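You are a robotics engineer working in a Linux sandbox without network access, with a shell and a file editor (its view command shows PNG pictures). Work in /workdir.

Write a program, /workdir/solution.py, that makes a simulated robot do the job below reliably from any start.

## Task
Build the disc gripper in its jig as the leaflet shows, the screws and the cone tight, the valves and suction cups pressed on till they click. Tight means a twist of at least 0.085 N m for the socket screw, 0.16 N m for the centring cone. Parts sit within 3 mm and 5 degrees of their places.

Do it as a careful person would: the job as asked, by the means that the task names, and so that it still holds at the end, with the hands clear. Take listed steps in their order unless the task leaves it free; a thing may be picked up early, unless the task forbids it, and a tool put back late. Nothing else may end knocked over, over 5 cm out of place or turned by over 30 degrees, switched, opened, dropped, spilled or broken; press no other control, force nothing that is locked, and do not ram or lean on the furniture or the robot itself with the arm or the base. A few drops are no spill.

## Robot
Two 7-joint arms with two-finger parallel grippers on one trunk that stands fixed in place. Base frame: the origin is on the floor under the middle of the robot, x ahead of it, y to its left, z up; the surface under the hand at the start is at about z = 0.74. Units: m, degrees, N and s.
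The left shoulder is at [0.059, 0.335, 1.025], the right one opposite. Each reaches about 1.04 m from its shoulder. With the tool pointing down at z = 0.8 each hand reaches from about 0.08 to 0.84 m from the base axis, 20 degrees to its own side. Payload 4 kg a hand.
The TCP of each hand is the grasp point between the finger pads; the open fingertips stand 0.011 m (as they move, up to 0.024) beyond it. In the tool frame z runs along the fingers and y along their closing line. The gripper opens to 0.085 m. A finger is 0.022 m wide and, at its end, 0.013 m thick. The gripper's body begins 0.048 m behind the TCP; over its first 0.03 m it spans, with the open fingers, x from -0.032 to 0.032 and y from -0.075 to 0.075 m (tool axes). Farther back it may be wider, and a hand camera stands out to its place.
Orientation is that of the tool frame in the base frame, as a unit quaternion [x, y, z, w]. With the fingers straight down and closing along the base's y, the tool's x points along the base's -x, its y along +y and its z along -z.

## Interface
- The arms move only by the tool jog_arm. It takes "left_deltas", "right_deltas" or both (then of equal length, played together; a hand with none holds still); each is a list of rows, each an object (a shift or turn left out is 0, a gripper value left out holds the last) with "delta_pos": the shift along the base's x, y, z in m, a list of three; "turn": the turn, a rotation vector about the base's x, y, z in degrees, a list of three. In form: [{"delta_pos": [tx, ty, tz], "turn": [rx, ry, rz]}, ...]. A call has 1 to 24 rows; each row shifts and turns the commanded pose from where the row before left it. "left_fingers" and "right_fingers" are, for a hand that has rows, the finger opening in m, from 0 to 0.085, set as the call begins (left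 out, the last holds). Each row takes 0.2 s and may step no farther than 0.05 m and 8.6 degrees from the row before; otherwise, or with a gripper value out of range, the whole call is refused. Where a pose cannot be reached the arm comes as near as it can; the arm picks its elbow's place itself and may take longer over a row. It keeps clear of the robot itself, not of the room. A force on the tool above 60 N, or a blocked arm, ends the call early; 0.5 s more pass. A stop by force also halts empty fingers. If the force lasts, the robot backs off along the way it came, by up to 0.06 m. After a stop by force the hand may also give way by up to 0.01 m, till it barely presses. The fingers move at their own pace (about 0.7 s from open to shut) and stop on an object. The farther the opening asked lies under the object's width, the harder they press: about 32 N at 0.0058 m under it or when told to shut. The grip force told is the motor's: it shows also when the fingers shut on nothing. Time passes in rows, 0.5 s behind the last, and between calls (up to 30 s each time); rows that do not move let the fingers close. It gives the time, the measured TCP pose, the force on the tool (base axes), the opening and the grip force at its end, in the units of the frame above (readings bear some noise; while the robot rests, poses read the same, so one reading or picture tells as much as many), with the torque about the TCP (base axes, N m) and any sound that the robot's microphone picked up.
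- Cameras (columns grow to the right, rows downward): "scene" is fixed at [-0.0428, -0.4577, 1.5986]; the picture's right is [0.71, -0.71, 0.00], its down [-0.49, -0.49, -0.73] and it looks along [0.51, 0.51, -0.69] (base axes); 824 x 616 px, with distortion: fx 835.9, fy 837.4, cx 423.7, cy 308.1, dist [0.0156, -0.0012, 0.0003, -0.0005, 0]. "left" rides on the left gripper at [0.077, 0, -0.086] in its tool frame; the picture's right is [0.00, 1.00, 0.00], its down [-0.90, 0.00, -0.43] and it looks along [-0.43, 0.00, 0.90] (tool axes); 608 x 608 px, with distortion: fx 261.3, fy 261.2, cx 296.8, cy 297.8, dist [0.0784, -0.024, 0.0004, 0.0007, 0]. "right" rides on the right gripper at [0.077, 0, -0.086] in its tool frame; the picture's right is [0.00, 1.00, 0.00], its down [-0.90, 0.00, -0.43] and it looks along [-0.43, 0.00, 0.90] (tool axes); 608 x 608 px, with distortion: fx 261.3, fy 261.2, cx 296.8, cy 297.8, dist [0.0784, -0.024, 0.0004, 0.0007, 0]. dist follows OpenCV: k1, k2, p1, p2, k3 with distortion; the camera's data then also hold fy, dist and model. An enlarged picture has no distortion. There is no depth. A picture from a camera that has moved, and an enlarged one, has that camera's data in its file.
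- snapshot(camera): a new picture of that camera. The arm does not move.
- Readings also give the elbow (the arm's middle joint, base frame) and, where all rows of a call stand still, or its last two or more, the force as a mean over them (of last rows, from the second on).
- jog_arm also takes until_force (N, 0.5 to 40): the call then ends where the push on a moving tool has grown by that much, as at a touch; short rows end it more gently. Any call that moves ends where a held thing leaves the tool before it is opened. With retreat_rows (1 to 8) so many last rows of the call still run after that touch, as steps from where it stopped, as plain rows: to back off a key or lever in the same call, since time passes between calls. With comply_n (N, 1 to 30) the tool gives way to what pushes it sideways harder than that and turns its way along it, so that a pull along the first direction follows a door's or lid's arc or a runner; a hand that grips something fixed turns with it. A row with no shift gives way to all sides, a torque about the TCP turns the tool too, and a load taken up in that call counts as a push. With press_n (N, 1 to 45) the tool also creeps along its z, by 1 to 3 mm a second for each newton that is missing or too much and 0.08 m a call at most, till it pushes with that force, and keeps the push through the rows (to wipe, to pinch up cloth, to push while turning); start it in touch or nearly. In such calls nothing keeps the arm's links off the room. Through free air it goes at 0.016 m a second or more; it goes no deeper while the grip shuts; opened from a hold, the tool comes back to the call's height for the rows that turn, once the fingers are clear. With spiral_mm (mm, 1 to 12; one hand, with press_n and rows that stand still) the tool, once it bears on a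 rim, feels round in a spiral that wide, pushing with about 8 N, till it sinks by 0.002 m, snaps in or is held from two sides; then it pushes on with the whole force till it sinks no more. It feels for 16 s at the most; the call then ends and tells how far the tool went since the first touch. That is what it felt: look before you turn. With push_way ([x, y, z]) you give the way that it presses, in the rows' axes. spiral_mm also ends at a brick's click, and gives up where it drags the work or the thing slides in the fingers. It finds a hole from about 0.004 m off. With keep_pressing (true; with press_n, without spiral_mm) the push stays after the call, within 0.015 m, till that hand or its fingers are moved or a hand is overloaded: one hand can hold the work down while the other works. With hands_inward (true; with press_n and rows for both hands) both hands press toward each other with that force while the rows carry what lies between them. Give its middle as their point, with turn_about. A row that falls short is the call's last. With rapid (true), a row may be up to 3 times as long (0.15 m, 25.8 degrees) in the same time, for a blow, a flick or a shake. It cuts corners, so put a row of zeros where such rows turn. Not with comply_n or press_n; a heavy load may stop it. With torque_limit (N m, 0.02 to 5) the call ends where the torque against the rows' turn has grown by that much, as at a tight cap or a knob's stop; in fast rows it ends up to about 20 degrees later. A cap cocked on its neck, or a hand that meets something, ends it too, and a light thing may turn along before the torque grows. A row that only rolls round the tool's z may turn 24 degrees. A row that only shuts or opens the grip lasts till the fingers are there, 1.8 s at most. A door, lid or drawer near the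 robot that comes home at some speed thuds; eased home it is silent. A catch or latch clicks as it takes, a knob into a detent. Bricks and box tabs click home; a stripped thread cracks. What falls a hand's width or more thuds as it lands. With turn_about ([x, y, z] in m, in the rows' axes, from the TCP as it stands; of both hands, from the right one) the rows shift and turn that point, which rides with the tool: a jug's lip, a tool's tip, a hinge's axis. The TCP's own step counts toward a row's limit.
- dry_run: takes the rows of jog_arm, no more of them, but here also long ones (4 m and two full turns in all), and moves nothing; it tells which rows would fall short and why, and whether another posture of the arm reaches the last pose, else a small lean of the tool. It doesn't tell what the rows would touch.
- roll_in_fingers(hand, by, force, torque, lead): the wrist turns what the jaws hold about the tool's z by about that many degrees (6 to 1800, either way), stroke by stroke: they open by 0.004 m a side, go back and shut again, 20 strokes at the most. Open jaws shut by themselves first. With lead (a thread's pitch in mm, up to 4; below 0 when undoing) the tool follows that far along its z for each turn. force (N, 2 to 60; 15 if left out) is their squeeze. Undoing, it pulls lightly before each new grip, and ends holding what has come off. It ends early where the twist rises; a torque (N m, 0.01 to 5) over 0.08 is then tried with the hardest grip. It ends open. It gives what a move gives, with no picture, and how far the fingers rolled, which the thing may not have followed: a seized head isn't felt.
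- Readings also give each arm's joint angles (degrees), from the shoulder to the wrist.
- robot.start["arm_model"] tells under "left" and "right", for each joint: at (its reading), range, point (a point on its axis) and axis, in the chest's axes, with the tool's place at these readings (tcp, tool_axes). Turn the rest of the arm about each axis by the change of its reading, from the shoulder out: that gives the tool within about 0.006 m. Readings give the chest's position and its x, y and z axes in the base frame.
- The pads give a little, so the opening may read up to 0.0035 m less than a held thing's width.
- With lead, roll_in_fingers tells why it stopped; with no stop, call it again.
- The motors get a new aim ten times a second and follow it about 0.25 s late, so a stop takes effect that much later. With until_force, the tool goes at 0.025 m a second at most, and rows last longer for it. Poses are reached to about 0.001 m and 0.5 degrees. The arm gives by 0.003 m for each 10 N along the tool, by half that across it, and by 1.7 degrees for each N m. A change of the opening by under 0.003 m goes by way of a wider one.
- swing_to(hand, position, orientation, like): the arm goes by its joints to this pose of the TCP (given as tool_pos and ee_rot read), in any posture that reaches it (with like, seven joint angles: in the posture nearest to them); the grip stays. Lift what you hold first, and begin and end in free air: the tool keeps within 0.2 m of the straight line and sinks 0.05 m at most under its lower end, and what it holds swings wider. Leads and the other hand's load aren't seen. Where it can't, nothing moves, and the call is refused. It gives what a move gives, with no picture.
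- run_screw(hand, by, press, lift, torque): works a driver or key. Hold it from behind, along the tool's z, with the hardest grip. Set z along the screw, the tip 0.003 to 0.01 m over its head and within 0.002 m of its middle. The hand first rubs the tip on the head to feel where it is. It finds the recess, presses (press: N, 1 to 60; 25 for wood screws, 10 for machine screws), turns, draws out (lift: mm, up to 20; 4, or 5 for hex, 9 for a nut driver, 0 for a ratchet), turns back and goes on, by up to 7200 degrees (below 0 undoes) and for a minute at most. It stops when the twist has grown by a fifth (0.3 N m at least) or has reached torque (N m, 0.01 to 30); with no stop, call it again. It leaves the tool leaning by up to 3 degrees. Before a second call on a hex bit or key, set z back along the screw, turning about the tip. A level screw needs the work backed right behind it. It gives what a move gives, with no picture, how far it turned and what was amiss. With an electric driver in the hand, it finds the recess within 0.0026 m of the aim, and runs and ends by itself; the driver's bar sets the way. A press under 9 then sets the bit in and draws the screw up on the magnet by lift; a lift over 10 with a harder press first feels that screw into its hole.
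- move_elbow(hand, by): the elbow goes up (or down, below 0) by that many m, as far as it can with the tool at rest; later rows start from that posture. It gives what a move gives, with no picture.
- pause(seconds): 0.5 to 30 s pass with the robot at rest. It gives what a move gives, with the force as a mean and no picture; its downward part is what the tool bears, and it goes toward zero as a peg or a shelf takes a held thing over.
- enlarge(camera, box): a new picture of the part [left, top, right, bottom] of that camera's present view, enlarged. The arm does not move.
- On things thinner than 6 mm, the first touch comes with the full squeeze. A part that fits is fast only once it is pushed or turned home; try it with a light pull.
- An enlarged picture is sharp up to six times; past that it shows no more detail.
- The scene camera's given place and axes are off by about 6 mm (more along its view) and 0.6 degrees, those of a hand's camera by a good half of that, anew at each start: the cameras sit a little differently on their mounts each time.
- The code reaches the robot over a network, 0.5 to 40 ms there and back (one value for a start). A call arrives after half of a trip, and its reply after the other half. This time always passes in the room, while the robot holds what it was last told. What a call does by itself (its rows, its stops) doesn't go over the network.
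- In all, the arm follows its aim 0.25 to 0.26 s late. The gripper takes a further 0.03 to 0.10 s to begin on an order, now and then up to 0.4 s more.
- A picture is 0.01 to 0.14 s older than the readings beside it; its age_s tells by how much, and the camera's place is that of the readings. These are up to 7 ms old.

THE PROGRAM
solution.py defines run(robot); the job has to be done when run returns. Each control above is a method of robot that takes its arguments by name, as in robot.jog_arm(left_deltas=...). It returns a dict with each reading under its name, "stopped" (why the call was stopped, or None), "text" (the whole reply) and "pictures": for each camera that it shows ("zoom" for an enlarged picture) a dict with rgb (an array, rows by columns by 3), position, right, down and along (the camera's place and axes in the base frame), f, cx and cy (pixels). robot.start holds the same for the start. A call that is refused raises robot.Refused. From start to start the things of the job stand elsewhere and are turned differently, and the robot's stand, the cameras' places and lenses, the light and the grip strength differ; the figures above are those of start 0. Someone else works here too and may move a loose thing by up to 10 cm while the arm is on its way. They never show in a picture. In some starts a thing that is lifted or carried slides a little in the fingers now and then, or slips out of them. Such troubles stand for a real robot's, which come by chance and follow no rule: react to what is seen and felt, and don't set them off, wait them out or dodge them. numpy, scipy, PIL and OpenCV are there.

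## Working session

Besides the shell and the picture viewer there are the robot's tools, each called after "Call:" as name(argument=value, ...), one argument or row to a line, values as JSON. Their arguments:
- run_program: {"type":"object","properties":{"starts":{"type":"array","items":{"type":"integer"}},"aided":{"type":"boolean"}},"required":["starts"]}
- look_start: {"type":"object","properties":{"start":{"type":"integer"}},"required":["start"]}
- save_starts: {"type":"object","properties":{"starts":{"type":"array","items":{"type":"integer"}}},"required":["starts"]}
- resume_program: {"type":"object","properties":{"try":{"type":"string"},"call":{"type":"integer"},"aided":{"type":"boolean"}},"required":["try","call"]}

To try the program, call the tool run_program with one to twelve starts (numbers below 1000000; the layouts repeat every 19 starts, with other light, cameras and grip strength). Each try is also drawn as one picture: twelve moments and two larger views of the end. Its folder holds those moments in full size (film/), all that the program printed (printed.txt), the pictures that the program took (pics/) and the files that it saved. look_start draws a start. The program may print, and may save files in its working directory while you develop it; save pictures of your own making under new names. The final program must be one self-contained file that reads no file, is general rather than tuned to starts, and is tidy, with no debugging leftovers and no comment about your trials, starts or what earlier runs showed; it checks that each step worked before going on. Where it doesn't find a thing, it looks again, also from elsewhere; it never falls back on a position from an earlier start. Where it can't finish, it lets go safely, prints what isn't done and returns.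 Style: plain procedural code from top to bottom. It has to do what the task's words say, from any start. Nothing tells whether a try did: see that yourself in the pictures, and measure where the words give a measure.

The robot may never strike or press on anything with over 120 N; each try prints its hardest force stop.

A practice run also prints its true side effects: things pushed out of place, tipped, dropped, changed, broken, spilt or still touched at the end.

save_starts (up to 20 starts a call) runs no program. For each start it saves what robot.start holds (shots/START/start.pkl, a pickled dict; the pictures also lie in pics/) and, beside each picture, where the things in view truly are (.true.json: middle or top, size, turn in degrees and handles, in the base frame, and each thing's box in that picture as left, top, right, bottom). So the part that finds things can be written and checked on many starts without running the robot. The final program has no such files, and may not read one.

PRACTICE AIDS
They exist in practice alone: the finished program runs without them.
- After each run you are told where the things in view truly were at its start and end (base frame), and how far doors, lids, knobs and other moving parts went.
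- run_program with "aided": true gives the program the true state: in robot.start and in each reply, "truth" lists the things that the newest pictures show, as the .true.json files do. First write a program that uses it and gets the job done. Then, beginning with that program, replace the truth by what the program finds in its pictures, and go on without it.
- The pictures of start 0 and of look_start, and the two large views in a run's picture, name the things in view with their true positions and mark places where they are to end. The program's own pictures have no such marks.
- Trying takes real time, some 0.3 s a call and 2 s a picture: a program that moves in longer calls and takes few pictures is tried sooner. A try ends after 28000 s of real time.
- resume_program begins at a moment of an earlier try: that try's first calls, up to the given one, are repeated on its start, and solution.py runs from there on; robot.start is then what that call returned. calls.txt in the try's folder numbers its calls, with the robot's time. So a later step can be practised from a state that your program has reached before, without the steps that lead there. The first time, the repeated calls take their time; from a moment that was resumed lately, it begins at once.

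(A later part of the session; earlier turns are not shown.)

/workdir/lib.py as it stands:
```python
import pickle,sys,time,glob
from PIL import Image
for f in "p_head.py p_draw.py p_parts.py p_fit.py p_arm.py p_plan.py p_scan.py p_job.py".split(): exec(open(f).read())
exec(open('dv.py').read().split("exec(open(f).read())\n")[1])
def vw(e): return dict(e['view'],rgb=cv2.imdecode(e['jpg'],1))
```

```bash
cd /workdir && cat p_fit.py p_plan.py
```

```text
# ---------------------------------------------------------------- fitting a drawing to a picture

def hidden_by(drawing, points, eye):
    """Which points (mm, in the drawing's frame) its solids hide from the eye."""
    steps = np.r_[np.arange(0.6, 14, 0.6), np.arange(14, 60, 1.5), np.arange(60, 280, 5)]
    probes = points[:, None] + unit(eye - points)[:, None] * steps[:, None]
    hidden = np.zeros(len(points), bool)
    for shape in drawing:
        if "stencil" not in shape:
            continue
        if "profile" in shape:
            flat = np.stack([np.linalg.norm(probes[..., :2] - shape["at"], axis=-1), probes[..., 2]], -1)
            level = True
        else:
            flat = probes[..., :2]
            level = (probes[..., 2] > shape["bottom"] + 0.15) & (probes[..., 2] < shape["top"] - 0.15)
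        mask, low, cell = shape["stencil"]
        index = np.clip(np.round((flat - low) / cell).astype(int), 0, np.array(mask.shape[::-1]) - 1)
        hidden |= (mask[index[..., 1], index[..., 0]] & level).any(1)
    return hidden


def edges_of(drawing, eye, spacing):
    """Points and directions (mm) along the drawing's creases and along its outlines as seen from the eye."""
    points, ways, lines = [], [], []
    for shape in drawing:
        lines += shape.get("lines", [])
        for radius, z in shape.get("rings", []):
            around = spokes(1.0, 3, max(16, int(2 * np.pi * radius / spacing)))
            points.append(np.c_[shape["at"] + radius * around, np.full(len(around), z)])
            ways.append(np.c_[-around[:, 1], around[:, 0], np.zeros(len(around))])
        if "profile" in shape:
            toward = eye[:2] - shape["at"]
            for (r0, z0), (r1, z1) in zip(shape["profile"][:-1], shape["profile"][1:]):
                if z1 - z0 < 1.5:
                    continue
                grazing = (r0 + (r1 - r0) / (z1 - z0) * (eye[2] - z0)) / (np.linalg.norm(toward) + 1e-9)
                for side in (-1, 1) if abs(grazing) < 1 else ():
                    angle = np.arctan2(toward[1], toward[0]) + side * np.arccos(grazing)
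                    out = np.array([np.cos(angle), np.sin(angle)])
                    lines.append((np.r_[shape["at"] + r0 * out, z0], np.r_[shape["at"] + r1 * out, z1]))
        if "hull" in shape:
            rays = unit(shape["hull"] - eye)
            flat = rays @ np.linalg.svd(rays.mean(0, keepdims=True))[2].T
            rim = shape["hull"][cv2.convexHull(np.float32(flat[:, 1:] / flat[:, :1]), returnPoints=False).ravel()]
            lines += zip(rim, np.roll(rim, 1, 0))
        if "corners" in shape:
            for a, b in zip(shape["corners"], np.roll(shape["corners"], 1, 0)):
                for level in ("top", "bottom"):
                    if level in shape["edges"]:
                        lines.append((np.r_[a, shape[level]], np.r_[b, shape[level]]))
                if "sides" in shape["edges"]:
                    lines.append((np.r_[a, shape["bottom"]], np.r_[a, shape["top"]]))
    for a, b in lines:
        count = max(1, int(np.linalg.norm(b - a) / spacing))
        points.append(a + np.outer((np.arange(count) + 0.5) / count, b - a))
        ways.append(np.tile(unit(b - a), (count, 1)))
    return np.vstack(points), np.vstack(ways)


def project(view, points):
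    local = transform(inverse(view["pose"]), points)
    return view["f"] * local[..., :2] / np.maximum(local[..., 2:], 1e-3) + view["centre"]


def ray_to_height(view, pixels, z):
    flat = (np.asarray(pixels, float) - view["centre"]) / view["f"]
    rays = np.concatenate([flat, np.ones_like(flat[..., :1])], -1) @ view["pose"][:3, :3].T
    return view["pose"][:3, 3] + rays * (z - view["pose"][2, 3]) / np.minimum(rays[..., 2:], -1e-3)


def in_picture(view, pixels, border=3):
    return ((pixels > border) & (pixels < np.array(view["rgb"].shape[1::-1]) - 1 - border)).all(-1)


def seen_edges(view, drawing, pose, others, spacing):
    """The drawing's edge points and directions (m, own frame) that should show in the view."""
    eye = view["pose"][:3, 3]
    local_eye = transform(inverse(pose), eye) / MM
    points, ways = edges_of(drawing, local_eye, spacing)
    placed = transform(pose, points * MM)
    keep = in_picture(view, project(view, placed))
    keep[keep] = ~hidden_by(drawing, points[keep], local_eye)
    for other, other_pose in others:
        back = inverse(other_pose)
        keep[keep] = ~hidden_by(other, transform(back, placed[keep]) / MM, transform(back, eye) / MM)
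    return points[keep] * MM, ways[keep]


def pixels_and_normals(view, pose, points, ways):
    pixels = project(view, transform(pose, points))
    along = unit(project(view, transform(pose, points + 0.1 * MM * ways)) - pixels)
    return pixels, np.stack([-along[:, 1], along[:, 0]], 1)


def slopes_of(rgb, blur):
    """Colour gradients across and down the picture, relative to the brightness nearby."""
    smooth = cv2.GaussianBlur(rgb.astype(np.float32), (0, 0), blur)
    level = cv2.GaussianBlur(smooth.mean(2), (0, 0), 8 * blur)[..., None] + 20
    return [cv2.Sobel(smooth, cv2.CV_32F, *order) * (blur / 8) / level for order in ((1, 0), (0, 1))]


def edge_maps(view, shrink):
    """For twelve directions, how much each place of the shrunk picture looks like an edge across it."""
    small = cv2.resize(view["rgb"], None, fx=1 / shrink, fy=1 / shrink, interpolation=cv2.INTER_AREA)
    across, down = slopes_of(small, 0.9)
    strengths = [np.linalg.norm(across * np.cos(a) + down * np.sin(a), axis=2) for a in np.arange(12) * np.pi / 12]
    strengths = np.array([s / (s + 0.04) for s in strengths])
    return strengths - np.roll(strengths, 6, 0)


def search(view, drawing, poses, reach, others=(), level=True):
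    """The best match among the poses, each slid by up to reach (level, or square to the view)."""
    sketch = seen_edges(view, drawing, poses[0], (), 3.0)[0]
    if not len(sketch):
        return poses[0]
    middle = transform(poses[0], sketch.mean(0))
    depth = transform(inverse(view["pose"]), middle)[2]
    per_mm = view["f"] * MM / depth
    shrink = max(1, int(round(per_mm * 0.4)))
    span = int(reach / MM * per_mm / shrink) + 1
    maps = np.pad(edge_maps(view, shrink), ((0, 0), (span, span), (span, span)))
    best = (-np.inf, poses[0], np.zeros(2))
    for pose in poses:
        points, ways = seen_edges(view, drawing, pose, others, min(4.0 * shrink / per_mm, len(sketch) / 100))
        pixels, normals = pixels_and_normals(view, pose, points, ways)
        bins = np.round(np.arctan2(normals[:, 1], normals[:, 0]) / np.pi * 12).astype(int) % 12
        votes = np.zeros((2 * span + 1, 2 * span + 1), np.float32)
        for direction, (u, v) in zip(bins, ((pixels + 0.5) / shrink).astype(int)):
            window = maps[direction, v:v + 2 * span + 1, u:u + 2 * span + 1]
            if window.shape == votes.shape:
                votes += window
        votes /= len(points) + 10
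        if votes.max() > best[0]:
            v, u = np.unravel_index(votes.argmax(), votes.shape)
            best = (votes.max(), pose, np.array([u - span, v - span], float) * shrink)
    _, pose, slide = best
    if level:
        return shifted(pose, ray_to_height(view, project(view, middle) + slide, middle[2]) - middle)
    return shifted(pose, view["pose"][:3, :2] @ slide * depth / view["f"])


def refine(view, drawing, pose, spread, others=(), prior=None):
    """Draws the pose onto the picture's edges. spread is how far its six values may lie from the prior.

    Gives the pose and the share of the expected edges that were found in place.
    """
    if "slopes" not in view:
        view["slopes"] = slopes_of(view["rgb"], 1.2)
    prior = pose if prior is None else prior
    spread = np.asarray(spread, float)
    per_mm = view["f"] * MM / np.linalg.norm(pose[:3, 3] - view["pose"][:3, 3])
    share = 0.0
    for stage, width in enumerate((max(4.0, 0.9 * per_mm), max(3.0, 0.55 * per_mm), 3.0, 2.5, 2.5)):
        if stage in (0, 2):
            points, ways = seen_edges(view, drawing, pose, others, max(0.4, 4.0 / per_mm))
        if len(points) < 12:
            return pose, 0.0
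        pixels, normals = pixels_and_normals(view, pose, points, ways)
        offsets = np.arange(-int(2 * width), int(2 * width) + 1) * 0.75
        line = (pixels[:, None] + normals[:, None] * offsets[:, None]).astype(np.float32)
        across, down = (cv2.remap(s, line[..., 0], line[..., 1], cv2.INTER_LINEAR) for s in view["slopes"])
        nu, nv = normals[:, 0, None, None], normals[:, 1, None, None]
        strength = np.linalg.norm(across * nu + down * nv, axis=2)
        askew = np.linalg.norm(down * nu - across * nv, axis=2)
        inner = strength[:, 1:-1]
        peaks = (inner >= strength[:, :-2]) & (inner > strength[:, 2:]) & (inner > 1.5 * askew[:, 1:-1])
        worth = peaks * inner / (inner + 0.03)
        pick = np.argmax(worth * np.exp(-0.5 * (offsets[1:-1] / width) ** 2), 1)
        rows = np.arange(len(points))
        before, at, after = strength[rows, pick], strength[rows, pick + 1], strength[rows, pick + 2]
        found = offsets[pick + 1] + 0.375 * np.clip((after - before) / (2 * at - before - after + 1e-9), -1, 1)
        worth = worth[rows, pick]
        steps = np.diag([1e-5] * 3 + [0.01] * 3)
        moves = np.stack([((project(view, transform(nudged(pose, s), points)) - pixels) * normals).sum(1) / s.sum()
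                          for s in steps], 1) * spread
        start, change = difference(pose, prior) / spread, np.zeros(6)
        for _ in range(6):
            weights = 0.3 * worth / (1 + ((found - moves @ change) / (0.3 * width)) ** 2) ** 2
            normal = moves.T @ (moves * weights[:, None]) + np.eye(6)
            change = np.linalg.solve(normal, moves.T @ (weights * found) - start)
        pose = nudged(pose, change * spread)
        share = np.mean((worth > 0.2) & (np.abs(found - moves @ change) < max(1.3, 0.2 * per_mm)))
    return pose, share



def refine_from_round(view, drawing, pose, step, spread):
    """The best of the fits that begin at the pose and a step to each side of it, for things with close edges."""
    fits = [refine(view, drawing, pose @ pose_of([x * step, y * step, 0]), spread) for x, y in product((0, -1, 1), repeat=2)]
    return max(fits, key=lambda fit: fit[1])


# ---------------------------------------------------------------- keeping clear of things

def fingertip(opening):
    """How far the fingertips stand beyond the TCP."""
    return (24 - 13 * (min(opening, 0.085) / 0.085) ** 2.8) * MM


def hand_boxes(opening):
    """The hand as boxes that reach up without end: x from, x to, half the width, lowest z (tool frame)."""
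    half = opening / MM / 2
    return MM * np.array([(-11, 11, half + 13, fingertip(opening) / MM), (-11, 11, half + 17, 0),
                          (-20, 20, half + 33, -16), (-20, 20, 77, -34), (-32, 32, 77, -46), (-57, 101, 22, -76),
                          (-38, 38, 77, -76), (-57, 84, 48, -135)])


def hand_shapes(opening):
    """The hand as a drawing, for what it hides from its camera."""
    half = opening / MM / 2
    sides = [(22, half, half + 7, -16, fingertip(opening) / MM), (22, half + 7, half + 18, -40, fingertip(opening) / MM - 7),
             (36, half + 8, half + 36, -45, -14), (40, 0.5 * half + 2, 77, -100, -32)]
    return [prism(oblong(40, 80), -100, -46)] + [
        prism(oblong(size, outer - inner, (0, side * (inner + outer) / 2)), bottom, top)
        for size, inner, outer, bottom, top in sides for side in (-1, 1)]


def surface_points(thing):
    shapes = [{**shape, "edges": "top"} if "corners" in shape else shape for shape in thing.kind.drawing]
    return transform(thing.pose, edges_of(shapes, np.array([1.0, 0, 1000]), 5.0)[0] * MM)


def obstacles(job, *left_out):
    held = [hand.part for hand in job.hands]
    things = [thing for thing in job.things if not any(thing is other for other in (*left_out, *held))]
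    return np.vstack([job.wall] + [surface_points(thing) for thing in things])


def clearance(points, pose, opening, part=None, grip=None):
    """The least distance from the hand, and the part in it, to the points."""
    local = transform(inverse(pose), points[np.abs(points[:, :2] - pose[:2, 3]).max(1) < 0.25])
    boxes = hand_boxes(opening)
    if part is not None:
        radius = part.kind.radius
        boxes = np.vstack([boxes, (grip[0, 3] - radius, grip[0, 3] + radius, radius, grip[2, 3])])
    x, y, z = local.T[:, :, None]
    gaps = np.stack([np.maximum(boxes[:, 0] - x, x - boxes[:, 1]), np.abs(y) - boxes[:, 2], z - boxes[:, 3]])
    return (np.linalg.norm(np.maximum(gaps, 0), axis=0) + np.minimum(gaps.max(0), 0)).min(initial=0.05)


def in_sight(points, pose, point):
    """Whether the camera of a hand in this pose has a free view of the point."""
    line = transform(pose, CAMERA_MOUNT[:3, 3]) - point
    along = (points - point) @ unit(line)
    aside = np.linalg.norm(points - point - along[:, None] * unit(line), axis=1)
    return not np.any((along > 0.03) & (along < np.linalg.norm(line)) & (aside < 0.013))


def within_reach(hand, *poses):
    return all(stretch(hand, pose) < ARM_LENGTH and abs(wrist_roll(hand, pose)) < 152 for pose in poses)


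def at_height(pose, z):
    return shifted(pose, UP * (z - pose[2, 3]))


def drawn_in(hand, pose, x_limit):
    """The pose, brought toward the shoulder till it is within reach and no farther ahead than x_limit."""
    inward = unit((hand.shoulder - pose[:3, 3]) * [1, 1, 0]) * 0.005
    for _ in range(60):
        if stretch(hand, pose) > ARM_LENGTH or pose[0, 3] > x_limit:
            pose = shifted(pose, inward)
    return pose


def route(job, hand, target, opening):
    """Corners of a low path to the target that passes over all that stands on the bench."""
    points = obstacles(job)
    below = max(fingertip(0), hand.grip[2, 3] if hand.part else 0)
    lowest = TABLE + 0.06 + below
    best = (-np.inf, None)
    for height in lowest + np.arange(0, 0.2, 0.012):
        for x_limit in (np.inf, job.wall[:, 0].min(initial=9) - 0.13):
            ends = [at_height(pose, max(height, pose[2, 3])) for pose in (hand.pose, target)]
            corners = [drawn_in(hand, ends[0], np.inf), drawn_in(hand, ends[0], x_limit),
                       drawn_in(hand, ends[1], x_limit), drawn_in(hand, ends[1], np.inf)]
            room = np.inf
            for start, end in zip(corners, corners[1:]):
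                count = int(np.linalg.norm(end[:3, 3] - start[:3, 3]) / 0.02
                            + abs(tool_yaw(hand, end) - tool_yaw(hand, start)) / 12) + 2
                for pose in poses_between(hand, start, end, np.linspace(0, 1, count)):
                    room = min(room, clearance(points, pose, opening, hand.part, hand.grip))
            if room > best[0] + 0.002:
                best = (room, corners + [target])
            if best[0] > 0.012:
                return best[1]
    return best[1]


def restore_posture(job, hand):
    """Brings an arm whose elbow has strayed back to its usual posture, in free air."""
    move(job, hand, at_height(drawn_in(hand, at_height(hand.pose, 1.02), 0.45), 1.02))
    pose = tool_pose([0.42, 0.3 * hand.sign, 1.05], 30 * hand.sign)
    usual = [-5, 20, -30, 95, 10, 70, 120] if hand.side == "left" else [-30, 25, -55, 95, 22, 72, 150]
    command(job, hand, "swing_to", hand=hand.side, position=pose[:3, 3].tolist(),
            orientation=Rotation.from_matrix(pose[:3, :3]).as_quat().tolist(), like=usual)


def travel(job, hand, target, fingers=None):
    """Takes the hand to the target, after the other hand has made room."""
    for other in job.hands:
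        if other is not hand and np.linalg.norm(other.pose[:3, 3] - parked(other)[:3, 3]) > 0.02 \
                and np.abs(parked(hand) - target).max() > 1e-6:
            travel(job, other, parked(other))
    for _ in range(2):
        opening = hand.opening if fingers is None else max(hand.opening, fingers)
        corners = route(job, hand, target, opening)
        if fingers is not None and clearance(obstacles(job), hand.pose, opening) < 0.005:
            move(job, hand, corners[0], rest=0)
        move(job, hand, *corners, fingers=fingers, step=0.025 if hand.part else 0.04)
        miss = difference(hand.pose, target)
        if np.linalg.norm(miss[:3]) < 0.006 and np.linalg.norm(miss[3:]) < 1.5:
            return
        restore_posture(job, hand)
    raise Trouble(f"the {hand.side} arm does not reach {target[:3, 3].round(3)}")


def parked(hand):
    return tool_pose([0.33, 0.47 * hand.sign, 0.98], 75 * hand.sign)
```

```bash
cd /workdir && cat p_scan.py; cat d_log.py; cat tr.sh rep.py sv.py
```

```text
# ---------------------------------------------------------------- finding the things on the bench

CELL = 2.5 * MM
BENCH = np.stack(np.meshgrid(np.arange(0.2, 1.0, CELL), np.arange(-0.75, 0.75, CELL), [TABLE], indexing="ij"), -1)[:, :, 0]


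@dataclass(eq=False)
class Thing:
    kind: SimpleNamespace
    pose: np.ndarray
    mounted: bool = False
    home: np.ndarray = None


def named(job, name):
    return [thing for thing in job.things if thing.kind.name == name]


def missing(job):
    return [name for name, kind in KINDS.items() if len(named(job, name)) < kind.count]


def grown(cells, margin):
    size = 2 * int(round(margin / CELL)) + 1
    return cv2.dilate(cells.astype(np.uint8), cv2.getStructuringElement(cv2.MORPH_ELLIPSE, (size, size))) > 0


def colours_on_bench(view):
    """The bench's cells that the view shows, those where it shows the green mat, and the others by their tint."""
    pixels = project(view, BENCH).astype(np.float32)
    shown = in_picture(view, pixels) & (pixels[..., 1] < view["centre"][1] - 0.02 * view["f"])
    flat = cv2.remap(cv2.GaussianBlur(view["rgb"], (0, 0), 1.2), pixels[..., 0], pixels[..., 1], cv2.INTER_LINEAR)
    red, green, blue = np.moveaxis(np.log(flat + 6.0), -1, 0)
    greenness, warmth = green - (red + blue) / 2, red - blue
    mat = shown & (greenness > 0.09) & (warmth < 0.4)
    if mat.any():
        warmth = warmth - np.median(warmth[mat])
        mat = shown & (greenness > 0.58 * np.median(greenness[mat])) & (np.abs(warmth) < 0.35)
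    grey = np.hypot(2 * greenness, warmth - 0.05) < 0.42
    tint = np.select([grey, warmth < 0, greenness < -0.16 * warmth], ["grey", "blue", "red"], "orange")
    return shown, mat, {name: shown & ~mat & (tint == name) for name in ("grey", "blue", "red", "orange")}


def slices_of(shape):
    """Level outlines (mm) that together fill a solid."""
    if "profile" in shape:
        radii, heights = shape["profile"].T
        levels = np.linspace(heights[0], heights.max(), int(np.ptp(heights) / 3) + 2)
        outlines = [shape["at"] + spokes(np.interp(z, np.maximum.accumulate(heights), radii), 0, 16) for z in levels]
    else:
        levels = np.linspace(shape["bottom"], shape["top"], int((shape["top"] - shape["bottom"]) / 5) + 2)
        outlines = [shape["corners"]] * len(levels)
    return [np.c_[outline, np.full(len(outline), z)] for outline, z in zip(outlines, levels)]


def shadow_of(kind, pose, view):
    """The cells of the bench that a thing hides from the camera."""
    cells = np.zeros(BENCH.shape[:2], np.uint8)
    for outline in [outline for shape in kind.drawing if "stencil" in shape for outline in slices_of(shape)]:
        spots = (ray_to_height(view, project(view, transform(pose, outline * MM)), TABLE) - BENCH[0, 0]) / CELL
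        cv2.fillPoly(cells, [np.round(spots[:, 1::-1] * 16).astype(np.int32)], 1, shift=4)
    return cells > 0


def blobs_of(cells):
    """The patches that are no smaller than the smallest part."""
    labels, count = ndimage.label(ndimage.binary_opening(ndimage.binary_fill_holes(cells), np.ones((2, 2))))
    return [labels == label for label in np.flatnonzero(np.bincount(labels.ravel())[1:] >= 10) + 1]


def fit_blob(view, kind, blob):
    """Fits a standing thing of this kind to the patch. Gives its pose and by how much it passes as a match."""
    middle = BENCH[blob].mean(0)
    shadow = shadow_of(kind, upright(middle), view)
    if not 0.45 < blob.sum() / shadow.sum() < 2.2:
        return None, -1
    guesses = []
    for yaw in range(0, kind.repeat or 1, 6):
        if yaw % 12 == 0:
            offset = middle - BENCH[shadow_of(kind, upright(middle, yaw), view)].mean(0)
        guesses.append(upright(middle + offset, yaw))
    pose = search(view, kind.drawing, guesses, 0.003 + 0.25 * kind.radius)
    pose, share = refine(view, kind.drawing, pose, [0.003, 0.003, 1e-5, 0.01, 0.01, 3 if kind.repeat else 0.01])
    shadow = shadow_of(kind, pose, view)
    overlap = (shadow & blob).sum() / (shadow | blob).sum()
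    return pose, min(share - 0.5 * kind.match, overlap - 0.45)


def take_stock(job, view):
    """Brings the list of things up to date with a view from above. Gives the middles of patches that it cuts."""
    shown, mat, tints = colours_on_bench(view)
    known = np.zeros_like(mat)
    for thing in list(job.things):
        shadow = shadow_of(thing.kind, thing.pose, view)
        if not thing.mounted and thing.home is None and (shadow & mat).sum() > 0.6 * shadow.sum():
            job.things.remove(thing)
        else:
            known |= grown(shadow, 0.005)
    rim = grown(~shown, CELL)
    on_mat = np.zeros(known.shape, np.uint8)
    if mat.any():
        cv2.fillConvexPoly(on_mat, cv2.convexHull(np.argwhere(mat)[:, ::-1].astype(np.int32)), 1)
    blobs = [(blob, tint) for tint, cells in tints.items() for blob in blobs_of(cells & ~known)]
    cut = []
    for blob, tint in sorted(blobs, key=lambda pair: -pair[0].sum()):
        blob &= ~known
        if blob.sum() < 10 or on_mat[blob].mean() < 0.7:
            continue
        if (blob & rim).any():
            cut.append(BENCH[blob].mean(0))
            continue
        fits = [(*fit_blob(view, kind, blob), kind) for kind in KINDS.values() if kind.tint == tint and kind.name != "screw"]
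        pose, margin, kind = max(fits, key=lambda fit: fit[1])
        if margin > 0:
            found = [Thing(kind, pose, kind.name in ("jig", "rack"))]
            if kind.name == "rack":
                found += [Thing(KINDS[name], pose @ home, home=home) for name, home in IN_RACK]
            for thing in found:
                job.things.append(thing)
                known |= grown(shadow_of(thing.kind, thing.pose, view), 0.005)
    job.ground |= mat | (known & shown)
    return cut


def lookout(hand, spot):
    """The pose from which the hand's camera looks down on the spot, as steeply as its reach allows."""
    outward = unit(np.cross(UP, hand.shoulder - spot))
    for lean in range(0, 40, 2):
        pose = pose_of(spot, rotation(outward * lean)) @ tool_pose([-0.07, 0, 0.355], 180 * hand.sign)
        if stretch(hand, pose) < ARM_LENGTH - 0.03:
            break
    return pose


def scan(job, place):
    spot = np.array([np.clip(place[0], 0.38, 0.78), np.clip(place[1], -0.6, 0.6), TABLE])
    hand = job.hands[0 if spot[1] >= 0 else 1]
    travel(job, hand, lookout(hand, spot))
    return take_stock(job, enlarged(job, hand, (159, 13, 435, 289)))


def places_on_bench(xs, ys):
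    """A grid of places, the left hand's first, in the order of a short path."""
    return [(x, y) for row, y in enumerate(ys) for x in xs[::(-1) ** row]]


def look_round(job, places, thorough=False):
    """Scans the places, and then what their views cut, till nothing is missing."""
    cut = []
    for place in places:
        if thorough or missing(job):
            cut += scan(job, place)
    while cut and missing(job):
        place = cut.pop(0)
        if not job.ground[tuple(np.round((place - BENCH[0, 0])[:2] / CELL).astype(int))]:
            scan(job, place)
            cut = [other for other in cut if np.linalg.norm(other - place) > 0.06]


def look_in_rack(job, rack):
    """Looks whether a missing screw or key stands in its place in the rack."""
    for name, home in IN_RACK:
        thing = Thing(KINDS[name], rack.pose @ home, home=home)
        if name in missing(job) and not any(other.home is home for other in job.things):
            hand = job.hands[0 if thing.pose[1, 3] >= 0 else 1]
            travel(job, hand, lookout(hand, thing.pose[:3, 3] * [1, 1, 0] + UP * TABLE))
            if measure(job, hand, thing):
                job.things.append(thing)


def look_again(job):
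    """Searches for what is missing, first where it was last seen, then all over the bench from other viewpoints."""
    for rack in named(job, "rack"):
        look_in_rack(job, rack)
    look_round(job, job.last_seen[:2] + np.vstack([(0, 0), spokes(0.13, 45)]))
    look_round(job, places_on_bench((0.4, 0.56, 0.76), (0.6, 0.37, 0.12, -0.12, -0.37, -0.6)))
    if missing(job):
        raise GiveUp("these are not found: " + ", ".join(missing(job)))


def far_wall(ground):
    """Points on whatever closes off the bench's far side, such as the leaflet, which leans away."""
    closed = ndimage.binary_opening(~ground & (BENCH[..., 0] > 0.55), np.ones((16, 3)))
    starts = np.where(closed, BENCH[..., 0], 2).min(0) + 2 * ~(ground & (BENCH[..., 0] < 0.6)).any(0)
    starts = ndimage.minimum_filter1d(ndimage.median_filter(starts, 41), 13)
    feet = [(x, y) for x, y in zip(starts[::5], BENCH[0, ::5, 1]) if x < 0.87 and abs(y) < 0.6]
    return np.array([(x + 0.3 * z, y, TABLE + z) for x, y in feet for z in np.arange(0, 0.28, 0.015)]).reshape(-1, 3)


def survey(job):
    look_round(job, places_on_bench((0.42, 0.7), (0.5, 0.25, 0.0, -0.25, -0.5)), thorough=True)
    look_again(job)
    job.wall = far_wall(job.ground)


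import pickle, time, traceback
np.set_printoptions(precision=2, suppress=True, linewidth=200)
LOG=[]; TR=open('trace.txt','w'); NC=[0]; LAST={}; FITS=[]
def note(*a): print(*a,file=TR,flush=True)
STATE=None
def keep(tag,view,**k):
    ok,j=cv2.imencode('.jpg',view['rgb'],[1,95])
    LOG.append(dict(tag=tag,jpg=j,view={a:view[a] for a in('f','centre','pose')},**k)); return len(LOG)-1
def mm6(d): return np.round(np.array(d)*[1e3,1e3,1e3,1,1,1],1)
def wrapped(f):
    inner=globals()[f.__name__[1:]]; globals()[f.__name__[1:]]=lambda *a,**k:f(inner,*a,**k)
@wrapped
def _command(inner,job,hand,control,doubt=0.01,/,**a):
    try: return inner(job,hand,control,doubt,**a)
    finally:
        r=job.reply; h=hand.side; NC[0]+=1
        ex=[l for l in r['text'].split('\n') if not l.startswith(('left_','right_','chest','t:','left joints','right joints'))]
        ex=[l.replace('the force on the tool changed by as much as was asked; the commanded pose now lies on the row\'s line, as far along as the tool got','TOUCH') for l in ex]
        op={k:(round(v,4) if isinstance(v,float) else v) for k,v in a.items() if 'deltas' not in k and k not in('hand','push_way','press','lift','by','lead')}
        note(f"#{NC[0]} {r['t']} {h[0]} {control[:4]}",op or '',np.round((tip_of(hand) if hand.part and hand.part.kind.name=='key' else hand.pose[:3,3])*1000,1),f"y{tool_yaw(hand,hand.pose):.0f}",'e',np.round((np.array(r[h+'_tool_pos'])-hand.pose[:3,3])*1e3,1),'F',r[h+'_force'],'T',r[h+'_wrist_torque'],'o',r[h+'_opening'],r[h+'_grasp_force'],ex or '')
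@wrapped
def _enlarged(inner,*a): NC[0]+=1; return inner(*a)
@wrapped
def _refine(inner,view,drawing,pose,*a,**k):
    r=inner(view,drawing,pose,*a,**k); FITS.append(r); del FITS[:-20]; LAST.update(view=view,pose=r[0],share=r[1],others=a[1] if len(a)>1 else ()); return r
@wrapped
def _measure(inner,job,hand,thing,*a,**k):
    p=thing.pose; r=inner(job,hand,thing,*a,**k); n=thing.kind.name
    note('  measure',n,keep('m '+n,LAST['view'],pose=LAST['pose'],kind=n,guess=p,hand=hand.pose,opening=hand.opening,things=[(t.kind.name,t.pose) for t in job.things if t is not thing]),mm6(difference(LAST['pose'],p)),(thing.pose[:3,3]*1e3).round(1),round(LAST['share'],2),'' if r else 'UNSEEN'); return r
@wrapped
def _measure_grip(inner,job,hand,*a,**k):
    p=hand.grip; r=inner(job,hand,*a,**k); n=hand.part.kind.name
    note('  grip',n,keep('g '+n,LAST['view'],pose=LAST['pose'],kind=n,guess=p,opening=hand.opening),mm6(difference(hand.grip,p)),(LAST['pose'][:3,3]*1e3).round(1),round(LAST['share'],2),'' if r else 'UNSEEN'); return r
@wrapped
def _see_tip(inner,hand,view,reach):
    FITS.clear()
    try: inner(hand,view,reach)
    finally:
        p,s=max(FITS,key=lambda f:f[1]); note('  tip',keep('tip',view,pose=p,kind='key'),hand.grip[:3,3]*1e3,round(s,2))
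@wrapped
def _aim_key(inner,job,hand,screw):
    p=screw.pose
    try: return inner(job,hand,screw)
    finally: note('  head',keep('head',LAST['view'],pose=screw.pose,kind='key'),mm6(difference(screw.pose,p)),(head_of(screw)*1e3).round(1),round(max(f[1] for f in FITS[-9:]),2))
@wrapped
def _take_stock(inner,job,view):
    b=list(job.things); t0=time.process_time(); r=inner(job,view); f=lambda ts:[(t.kind.name,*(t.pose[:2,3]*1e3).round().astype(int).tolist()) for t in ts]
    note('  scan',keep('scan',view,things=[(t.kind.name,t.pose,t.mounted) for t in b]),round(time.process_time()-t0,1),'+',f([t for t in job.things if t not in b]),'-',f([t for t in b if t not in job.things]),'cut',len(r)); return r
@wrapped
def _far_wall(inner,g):
    r=inner(g); LOG.append(dict(tag='ground',ground=np.packbits(g),wall=r)); return r
@wrapped
def _plan(inner,job,parts,*a):
    t0=time.process_time(); r=inner(job,parts,*a); note('==',parts[0].kind.name,r and (r.hand.side,round(float(r.room)*1e3,1),round(float(r.end_room)*1e3,1),round(180-lean_of(r.grasp))),round(time.process_time()-t0,1)); return r
@wrapped
def _line_up(inner,*a):
    r=inner(*a); LAST['rel']=r[1]; return r
def depth(hand): note('  depth',mm6(difference(hand.pose,LAST['rel'])))
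@wrapped
def _lower(inner,job,hand,rel):
    try: inner(job,hand,rel)
    finally: depth(hand)
@wrapped
def _press_home(inner,job,hand):
    try: inner(job,hand)
    finally: depth(hand)
Trouble.__init__=lambda s,m:(Exception.__init__(s,m),note('!! TROUBLE',m))[0]
@wrapped
def _calibrate(inner,job,h): r=inner(job,h); note('  calib',r,round(LAST['share'],2),mm6(difference(h.mount,CAMERA_MOUNT))); return r
_run=run
def run(robot):
    try: _run(robot)
    finally: pickle.dump(LOG,open('log.pkl','wb'))

CK={}
def checkpoint(job,name):
    ix=lambda t:None if t is None else job.things.index(t)
    CK[name]=pickle.dumps(dict(NC=NC[0],wall=job.wall,ground=job.ground,things=[(t.kind.name,t.pose,t.mounted,t.home) for t in job.things],hands=[{**vars(h),'part':ix(h.part)} for h in job.hands])); note('CHECKPOINT',name,NC[0]); pickle.dump(CK,open('ck.pkl','wb'))
def restore(job):
    import base64,zlib
    d=pickle.loads(zlib.decompress(base64.b64decode(STATE))); NC[0]=d['NC']; job.wall,job.ground=d['wall'],d['ground']; job.things=[Thing(KINDS[a[0]],*a[1:]) for a in d['things']]
    job.hands=[SimpleNamespace(**{**h,'part':None if h['part'] is None else job.things[h['part']]}) for h in d['hands']]
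@wrapped
def _tighten(inner,job,*a):
    if 'key' not in CK: checkpoint(job,'key')
    return inner(job,*a)
@wrapped
def _fill(inner,job,name,*a):
    checkpoint(job,name); return inner(job,name,*a)
#!/bin/bash
# tr.sh RUN 'sed range' : compact trace
sed -n "$2p" runs/$1/trace.txt | sed -E "s/ e \[[^]]*\]//; s/ jog_ / /; s/'(left|right)_fingers': /f/; s/'//g; s/until_force: /uf/; s/  +/ /g; s/\[ /[/g; s/stopped in row [0-9]+ \((left|right) hand\): //; s/the commanded pose is now the measured one//; s/the (left|right) tool went since the first touch/went/" | if [ -z "$3" ]; then sed -E 's/ T \[[^]]*\]//'; else cat; fi | cut -c1-${W:-200}
# rep.py RUN... : anomalies of whole runs
import sys,re,glob
nums=lambda s:[float(x) for x in re.findall(r'-?\d+\.?\d*(?:e-?\d+)?',s)]
for r in sum([sorted(glob.glob(f'runs/{a}*')) for a in sys.argv[1:]],[]):
    try: T=open(r+'/trace.txt').read().split('\n')
    except: continue
    o=[]; t=0; cur=''; strokes=miss=0; low={}; scans=0
    for i,l in enumerate(T):
        w=l.split()
        if l.startswith('#'):
            t=w[1]; c=w[0]
            if 'spiral' in l: o.append('spiral')
            if 'torque_limit' in l and 'torque_limit' not in T[i-1]: strokes+=1
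            if ' swin ' in l: o.append(f'SWING{c}')
            m=re.search(r"heard: ([^']*)",l)
            if m and m.group(1)!='snap': o.append(f'HEARD({m.group(1)}){c}')
            if 'out of reach' in l: o.append(f'OOR{c}')
            m=re.search(r"press_n': (\d+)",l)
            if m and int(m.group(1))>20: o.append('p'+m.group(1))
        elif l.startswith('=='):
            n=nums(l); s=f"|{w[1]}" if w[1]!=cur else '|'; cur=w[1]
            o.append(s+(f"({w[2][2]},room {n[0]},{n[1]},lean {n[2]:.0f})" if len(n)>3 and (min(n[:2])<2 or n[2]) else ' None' if len(n)<3 else ''))
        elif w[:1] in(['measure'],['grip']):
            n=nums(l); k=w[0][0]+w[1]; low[k]=min(low.get(k,9),n[-1])
            if 'UNSEEN' in l or max(map(abs,n[1:4]))>(3 if w[0]=='measure' else 1.8) or w[0]=='grip' and max(map(abs,n[4:7]))>4: o.append(f"{k}:{n[0]:.0f}{n[1:7] if w[0]=='grip' else n[1:4]}{n[-1]}{' UNSEEN' if 'UNSEEN' in l else ''}".replace(' ','').replace('UNSEEN',' UNSEEN'))
        elif w[:1]==['head']: miss+=1; low['head']=min(low.get('head',9),nums(l)[-1])
        elif w[:1]==['tip']: low['tip']=min(low.get('tip',9),nums(l)[-1]); tipz=nums(l)[3]
        elif w[:1]==['scan']: scans+=1
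        elif w[:1]==['calib'] and 'False' in l: o.append(l)
        elif 'TROUBLE' in l: o.append(f'\n  !!{c} {t} {l[11:]}')
    print(r[5:],f't={t} scans {scans} strokes {strokes}/{miss}',' '.join(o)); print('   low:',*[f'{k}={v}' for k,v in low.items() if v<.66])
# sv.py RUN:i RUN:j ... : show logged views with overlay
exec(open('lib.py').read())
ims=[]; C={}
for a in sys.argv[1:]:
    if ':' in a: r,a=a.split(':'); L=C.setdefault(r,None) or logs(r); C[r]=L
    e=L[int(a)]; v=vw(e); o=[]
    if 'hand' in e: o=[(KINDS[n].drawing,p) for n,p in e['things'] if np.linalg.norm(p[:2,3]-e['pose'][:2,3])<.13]+[(hand_shapes(e['opening']),e['hand'])]
    im=overlay(v,[(KEY_TIP if e['tag']=='tip' else SCREW_HEAD if e['tag']=='head' else KINDS[e['kind']].drawing,e['pose'])] if 'pose' in e else [],others=o); cv2.putText(im,f"{r[4:]}:{a} {e['tag']}",(3,20),0,.7,(255,255,0),2); ims.append(im)
c=min(len(ims),3 if len(ims)<7 else 4); show(ims,c,w=450 if c==3 else 340 if c==4 else 600)
```

```bash
cd /workdir && python3 rep.py 025 | cut -c1-700; cat lib.py kl.py; ls runs/025_start46 runs/025_start46/film
```

```text
025_start39 t=729.6 scans 11 strokes 7/10 |block |plate |screw |(r,room 2.3,4.7,lean 12) |key mkey:32[-3.7,-1.4,-3.1]0.92 
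  !!#136 321.6 the key has shifted in the fingers 
  !!#182 444.9 the key has shifted in the fingers 
  !!#201 492.8 the key has shifted in the fingers mkey:68[-0.1,4.9,-3.6]0.7 
  !!#218 534.5 the key needs a fresh grip | mkey:69[-0.9,0.5,-3.7]0.64 
  !!#228 556.4 the key's tip is not seen 
  !!#232 564.3 the key's tip is not seen 
  !!#236 573.5 the key's tip is not seen 
  !!#240 582.2 the key's tip is not seen 
  !!#244 591.1 the key's tip is not seen 
  !!#248 599.7 the key's tip is not seen SWING#256 SWING#260 
  !!#260 653.3 the right arm does not reach [ 0.69 -0.33  0.92] SWING#264 SWING#268 
  !!#268 698.8 the right arm does not reach [ 0.69 -0.33  0.92] spiral 
  !!#274 729.6 the key does not go in
   low: mscrew=0.42 mkey=0.64 tip=0.48
025_start41 t=1438.8 scans 10 strokes 16/17 |block spiral |plate |screw |(r,room 2.3,4.7,lean 12) |key mkey:31[-2.7,1.0,-3.9]0.87 mkey:77[-1.1,6.2,-2.7]0.91 |cone(r,room -1.1,10.2,lean 0) |(r,room 7.2,39.9,lean 12) gcone:79[-1.6,0.2,4.3,-0.3,0.3,-0.0]0.74 | gcone:82[-0.8,0.0,2.5,0.3,0.5,0.0]0.69 |valve | | spiral | |spring mspring:106[0.3,6.5,1.0]0.11 UNSEEN 
  !!#404 1115.3 the spring is not where it was | | | | |cup | | |(l,room 4.5,13.4,lean 12)
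   low: mplate=0.52 gscrew=0.38 mspring=0.11 gspring=0.58
025_start42 t=473.2 scans 10 strokes 0/10 |block spiral |plate |screw gscrew:22[-2.3,0.5,0.0,0.7,-0.3,0.0]0.43 spiral |(r,room 2.3,4.7,lean 12) mscrew:30[0.1,1.4,3.3]0.68 |key mkey:31[-3.1,-1.9,-0.8]0.92 
  !!#112 259.5 the screw's head is not seen 
  !!#122 278.8 the screw's head is not seen mplate:42[3.5,0.9,-0.3]0.91 
  !!#132 297.5 the screw's head is not seen 
  !!#142 317.2 the screw's head is not seen 
  !!#152 336.7 the screw's head is not seen 
  !!#162 357.6 the screw's head is not seen 
  !!#172 378.6 the screw's head is not seen 
  !!#182 398.8 the screw's head is not seen 
  !!#192 419.1 the screw's head is not seen 
  !!#202 439.4 the screw's head is not seen mkey:83[-2.9,-3.0,5.1]0.84
   low: gblock=0.64 gscrew=0.43 head=0.19
025_start44 t=441.0 scans 14 strokes 0/0 |block |plate 
  !!#56 126.2 the plate has slipped from the fingers | |screw |(r,room 2.3,4.7,lean 12) gscrew:34[0.0,2.0,0.9,-0.6,-0.3,-0.0]0.49 spiral |key mkey:37[-3.1,-1.8,-0.8]0.56 
  !!#121 278.7 the key's tip is not seen 
  !!#125 286.6 the key's tip is not seen 
  !!#129 294.5 the key's tip is not seen 
  !!#133 301.9 the key's tip is not seen 
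  !!#137 309.1 the key's tip is not seen 
  !!#141 317.7 the key's tip is not seen 
  !!#145 325.8 the key's tip is not seen 
  !!#149 333.9 the key's tip is not seen 
  !!#153 342.4 the key's tip is not seen 
  !!#157 350.9 the key's tip is not seen spiral 
  !!#167 389.7 the key does not go in spiral 
  !!#173 415.4 the key does not go in spiral 
  !!#179 441.0 the key does not go in
   low: gscrew=0.42 mkey=0.56 tip=0.47
025_start46 t=303.7 scans 38 strokes 0/0 |block |plate mplate:20[0.6,0.9,4.7]0.89 |screw mscrew:26[-1.1,3.0,-1.4]0.22 UNSEEN mscrew:27[2.8,2.3,-1.4]0.21 UNSEEN mscrew:28[-0.9,4.8,-1.4]0.19 UNSEEN 
  !!#82 183.7 the screw does not stand where it was put mscrew:29[0.3,-2.3,-1.3]0.24 UNSEEN
   low: mscrew=0.19 gscrew=0.44
025_start47 t=291.4 scans 36 strokes 0/0 |block |plate |screw gscrew:22[-2.0,0.1,0.0,-0.1,-0.1,-0.0]0.81 mscrew:25[-4.9,-6.9,1.1]0.32 UNSEEN mscrew:26[-3.0,-6.7,1.4]0.4 mscrew:27[-3.6,-6.5,1.2]0.28 UNSEEN 
  !!#82 184.6 the screw does not stand where it was put mscrew:28[-1.8,-1.4,-1.3]0.17 UNSEEN
   low: mscrew=0.17
import pickle,sys,time,glob
from PIL import Image
for f in "p_head.py p_draw.py p_parts.py p_fit.py p_arm.py p_plan.py p_scan.py p_job.py".split(): exec(open(f).read())
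exec(open('dv.py').read().split("exec(open(f).read())\n")[1])
def vw(e): return dict(e['view'],rgb=cv2.imdecode(e['jpg'],1))
# compact key log
import sys,re
for r in sys.argv[1:]:
    T=open(f'runs/{r}/trace.txt').read(); T=T[T.index('CHECKPOINT key') if 'CHECKPOINT key' in T else 0:]; T=T.split('CHECKPOINT cone')[0].split('\n'); o=[]
    nums=lambda s:[float(x) for x in re.findall(r'-?\d+\.?\d*',s)]
    for i,l in enumerate(T):
        if l.startswith('  head') and i+2<len(T) and T[i+2].startswith('#'):
            h=nums(l); F=nums(T[i+2].split(' F ')[1]); tip=nums(T[i-1]) if 'tip' in T[i-1] else [0]*5
            o.append(f"[h{h[-2]-800:.1f} d{h[2]:.1f},{h[3]:.1f} x{tip[1]:.1f} F{F[2]:.1f}{'!' if 'torque_limit' not in T[i+3] else ''}]")
        if 'TROUBLE' in l: o.append('\n'+l)
        if 'torque grew' in l: o.append('TQ'+' '.join(f"{nums(m.split(' T ')[1])[2]:.2f}" for m in T[i+1:i+16] if ' T ' in m and abs(nums(m.split(' T ')[1])[2])>.05))
        if "'until_force': 4" in l and i+1<len(T) and 'plate' in T[i+1]: o.append(f"\nG plate {nums(T[i+1])[-2]-800:.1f} tipz {nums(next((m for m in T[i:] if m.startswith('  tip')),'0 0 0 0'))[3]:.1f}")
    print(r,*o)
runs/025_start46:
calls.txt
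ck.pkl
film
film.png
log.pkl
pics
printed.txt
solution.py
trace.txt

runs/025_start46/film:
00_0s.png
01_20s.png
02_49s.png
03_68s.png
04_89s.png
05_108s.png
06_132s.png
07_160s.png
08_194s.png
09_218s.png
10_256s.png
11_304s.png
```

```bash
cd /workdir && for s in 46 47 42; do echo "=== $s"; n=$(grep -n "CHECKPOINT screw" runs/025_start$s/trace.txt | cut -d: -f1); W=190 ./tr.sh 025_start$s "$n,$((n+28))"; done
```

```text
=== 46
CHECKPOINT screw 61
== screw (right, 3.3, 2.7, 0) 0.3
#62 148.2 l [331.8 469.9 981.4] y75 F [-0.9, -0.1, -0.2] o 0.0764 0.1 
#63 151.8 r {f0.023} [638.7 -166. 843.4] y-90 F [-0.3, -0.6, -0.4] o 0.0237 0.1 
 measure screw 22 [1.5 -2.6 -1.5 0. -0. 0. ] [638.4 -169.6 764. ] 0.78 
#65 152.8 r [638.4 -169.6 843.4] y-90 F [0.3, -0.7, 0.9] o 0.0237 0.1 
#66 155.1 r {uf6} [638.2 -170.6 800.3] y-90 F [-0.2, 0.8, -0.6] o 0.0237 0.1 
#67 157.5 r {uf3} [638.2 -170.6 794.4] y-90 F [-0.9, 0.5, 1.6] o 0.0237 0.1 [TOUCH]
#68 158.2 r [638.2 -170.6 797.8] y-90 F [0.0, -0.3, -0.2] o 0.0237 0.0 
#69 160.0 r {f0.0} [638.2 -170.6 797.8] y-90 F [0.4, -0.2, -0.2] o 0.0096 28.8 
 grip screw 23 [-1.7 -1.5 0. 0.4 -0.1 -0. ] [-3.3 -1.5 38.3] 0.44 
#71 162.1 r [638.2 -170.6 842.8] y-90 F [0.4, 1.0, -1.1] o 0.0096 28.9 
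#72 165.2 r [518.4 -47.1 894.8] y-90 F [0.9, 0.5, -0.4] o 0.0096 29.4 
 grip screw 24 [0. 1.6 1.5 -0.5 0.1 0. ] [0.1 0. 35. ] 0.87 
 measure plate 25 [1. -0.1 -2.1 -0.2 -0. 0.1] [518.5 20.3 802.8] 0.9 
#75 172.2 r [517.8 3.6 856.2] y-90 F [-0.3, -0.6, 0.2] o 0.0096 28.7 
#76 174.7 r {uf4} [518.4 3.2 845.5] y-90 F [0.4, 0.9, 1.2] o 0.0096 28.9 [TOUCH]
 depth [0. 0. 6.8 -0. -0. -0. ]
#77 176.4 r {f0.018} [518.4 3.2 845.5] y-90 F [0.0, -0.2, -0.5] o 0.0173 0.1 
#78 178.2 r [518.4 3.2 890.5] y-90 F [0.5, -0.5, 1.2] o 0.0173 0.0 
 measure screw 26 [-1.1 3. -1.4 0. 0. 0. ] [518.6 1.3 801.2] 0.22 UNSEEN
#80 180.9 r [518.7 3.8 904.8] y-140 F [-0.2, 0.5, -0.3] o 0.0173 0.0 
 measure screw 27 [2.8 2.3 -1.4 0. -0. 0. ] [518.6 1.3 801.2] 0.21 UNSEEN
#82 183.7 r [518.9 4.6 919.4] y-90 F [-0.4, 0.8, 0.8] o 0.0173 0.1 
 measure screw 28 [-0.9 4.8 -1.4 0. 0. 0. ] [518.6 1.3 801.2] 0.19 UNSEEN
!! TROUBLE the screw does not stand where it was put
#84 186.0 r [518.9 4.6 964.4] y-90 F [-0.1, 0.1, -0.4] o 0.0173 0.0 
#85 189.5 r [566.4 -168.7 1096. ] y-180 F [0.6, -0.2, -0.2] o 0.0173 0.1 
 measure screw 29 [0.3 -2.3 -1.3 -0. 0. 0. ] [637. -167.7 764. ] 0.24 UNSEEN
=== 47
CHECKPOINT screw 59
== screw (right, 3.3, 2.7, 0) 0.4
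#60 141.6 l [329.3 469.7 979.8] y75 F [1.4, 0.6, 0.8] o 0.0769 0.1 
#61 147.1 r {f0.023} [621.5 -265.5 870.3] y-257 F [0.1, 0.2, -0.3] o 0.0226 0.0 
#62 149.1 r {f0.023} [689.5 -218.5 844.6] y-300 F [0.4, -0.2, 0.8] o 0.0226 0.0 
 measure screw 21 [-2.4 -1.1 -0.6 0. 0. 0. ] [687.8 -220.5 764. ] 0.89 
#64 150.0 r [687.8 -220.5 844.6] y-300 F [-0.3, 0.3, -0.2] o 0.0226 0.0 
#65 152.4 r {uf6} [687.8 -220.5 800. ] y-300 F [0.2, 0.7, -0.3] o 0.0226 0.1 
#66 154.6 r {uf3} [687.8 -220.5 795.8] y-300 F [0.1, 0.4, 0.6] o 0.0232 0.0 [TOUCH]
#67 155.3 r [687.8 -220.5 799.1] y-300 F [-0.1, -0.4, -0.8] o 0.0231 0.0 
#68 157.2 r {f0.0} [687.8 -220.5 799.1] y-300 F [-0.1, -0.4, 0.7] o 0.0097 24.0 
 grip screw 22 [-2. 0.1 0. -0.1 -0.1 -0. ] [-2.8 0.1 37. ] 0.81 
#70 159.3 r [687.7 -220.3 843.9] y-300 F [-0.1, 0.4, 0.5] o 0.0097 24.2 
#71 164.9 r [585. -114.9 887.2] y-118 F [-0.1, 0.6, 0.1] o 0.0097 23.8 
#72 166.8 r [569.6 -99.1 893.3] y-90 F [0.7, 0.0, 0.2] o 0.0097 24.0 
 grip screw 23 [0. -0.1 0.5 0.2 0.3 0. ] [-1. -0. 35.] 0.81 
 measure plate 24 [0.7 0.5 2. -0. 0.1 0.1] [569.2 -30.7 804.2] 0.87 
#75 173.2 r [569.1 -46.8 856.8] y-90 F [-0.4, -0.1, 0.4] o 0.0097 23.8 
#76 175.6 r {uf4} [569.1 -47.5 845.1] y-90 F [-0.4, 0.6, 0.1] o 0.0097 24.4 [TOUCH]
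 depth [0. 0. 6. -0. -0. 0.]
#77 177.3 r {f0.018} [569.1 -47.5 845.1] y-90 F [0.4, -0.1, 0.4] o 0.0185 0.1 
#78 179.0 r [569.1 -47.5 890.1] y-90 F [-0.1, 0.2, 0.5] o 0.0185 0.0 
 measure screw 25 [-4.9 -6.9 1.1 -0. 0. -0. ] [569.1 -49.7 802.6] 0.32 UNSEEN
#80 181.8 r [569.2 -47.6 904.7] y-140 F [-0.1, -0.4, -0.2] o 0.0185 0.0 
 measure screw 26 [-3. -6.7 1.4 -0. -0. -0. ] [565.7 -56.8 802.6] 0.4 
#82 184.6 r [569.5 -47.8 919.3] y-90 F [0.4, 0.4, 0.0] o 0.0185 0.1 
 measure screw 27 [-3.6 -6.5 1.2 0. 0. 0. ] [569.1 -49.7 802.6] 0.28 UNSEEN
!! TROUBLE the screw does not stand where it was put
#84 187.0 r [569.5 -47.8 964.3] y-90 F [0.4, -0.3, -1.1] o 0.0185 0.1 
=== 42
CHECKPOINT screw 59
== screw (right, 3.3, 2.7, 0) 0.3
#60 144.8 l [330. 469.5 980.4] y75 F [0.8, 0.0, -0.7] o 0.0767 0.0 
#61 148.7 r {f0.023} [637.2 -120.4 842.6] y-90 F [0.1, 0.2, -0.8] o 0.0229 0.1 
 measure screw 21 [1. 1.2 1. 0. -0. 0. ] [638.9 -119.4 764. ] 0.76 
#63 149.7 r [638.9 -119.4 842.6] y-90 F [-0.6, -0.1, 0.3] o 0.0229 0.1 
#64 151.9 r {uf6} [638.8 -119.6 799. ] y-90 F [0.2, 0.6, -1.1] o 0.0229 0.1 
#65 154.1 r {uf3} [638.8 -119.6 796.3] y-90 F [-0.3, 0.5, 1.0] o 0.0229 0.0 [TOUCH]
#66 154.9 r [638.8 -119.6 799.6] y-90 F [0.0, -0.3, 0.6] o 0.0229 0.1 
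#67 156.6 r {f0.0} [638.8 -119.6 799.6] y-90 F [0.0, 0.2, 0.1] o 0.0099 22.7 
 grip screw 22 [-2.3 0.5 0. 0.7 -0.3 0. ] [-3.9 0.5 38.2] 0.43 
#69 158.6 r [638.8 -119.6 844.6] y-90 F [0.1, 0.1, 0.7] o 0.0099 22.2 
#70 161.7 r [519.7 3.5 892.8] y-90 F [-0.4, 0.9, -0.6] o 0.0099 23.0 
 grip screw 23 [0. -1.3 1.1 1.5 0.6 -0. ] [-0.5 -0.7 34.6] 0.84 
 measure plate 24 [-0.6 0. 0.2 -0.1 -0. 0. ] [517.8 70.3 802.7] 0.89 
#73 168.2 r [515.4 54.1 855.5] y-90 F [-0.3, -0.8, 0.0] o 0.0099 22.9 
#74 170.3 r {uf4} [517.2 53.8 845.5] y-90 F [0.0, 0.0, 1.3] o 0.0099 22.8 [TOUCH]
#75 178.3 r {press_n: 8, spiral_mm: 3} [514.7 51.7 836.3] y-90 F [0.3, -1.8, 1.1] o 0.0099 23.1 [went: [-0.0033, -0.0034, -0.0103], it sank and bears again, or is held from two sides; ]
 depth [-2.5 -2.1 -1.8 0.1 -0.3 0. ]
#76 180.1 r {f0.018} [514.7 51.7 836.4] y-90 F [-1.3, 0.4, 0.1] o 0.0177 0.4 
#77 181.8 r [514.7 51.7 881.4] y-90 F [0.4, -0.3, -0.2] o 0.0177 0.1 
 measure screw 25 [0.6 1.4 0.9 0. 0. 0. ] [518.5 52.2 801.1] 0.79 
== screw (right, 2.3, 4.7, 12) 0.3
#79 188.7 r {f0.023} [635.9 -157.9 840.8] y-225 F [-0.2, 0.0, 0.7] o 0.0228 0.1 
 measure screw 26 [0.4 1.7 -1.5 -0. 0. -0. ] [638.7 -158.7 764. ] 0.87 
#81 189.6 r [636.8 -156.8 842.1] y-225 F [0.1, -0.4, -0.1] o 0.0228 0.0 
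#82 191.7 r {uf6} [636.7 -156.6 801.2] y-225 F [0.7, 0.0, -0.4] o 0.0228 0.0 
#83 194.3 r {uf3} [636.2 -155. 798.8] y-225 F [-0.2, 0.1, 1.2] o 0.0228 0.0 
#84 195.0 r [636.7 -157.1 800.2] y-225 F [-0.6, -0.3, -0.6] o 0.0228 0.1 
```

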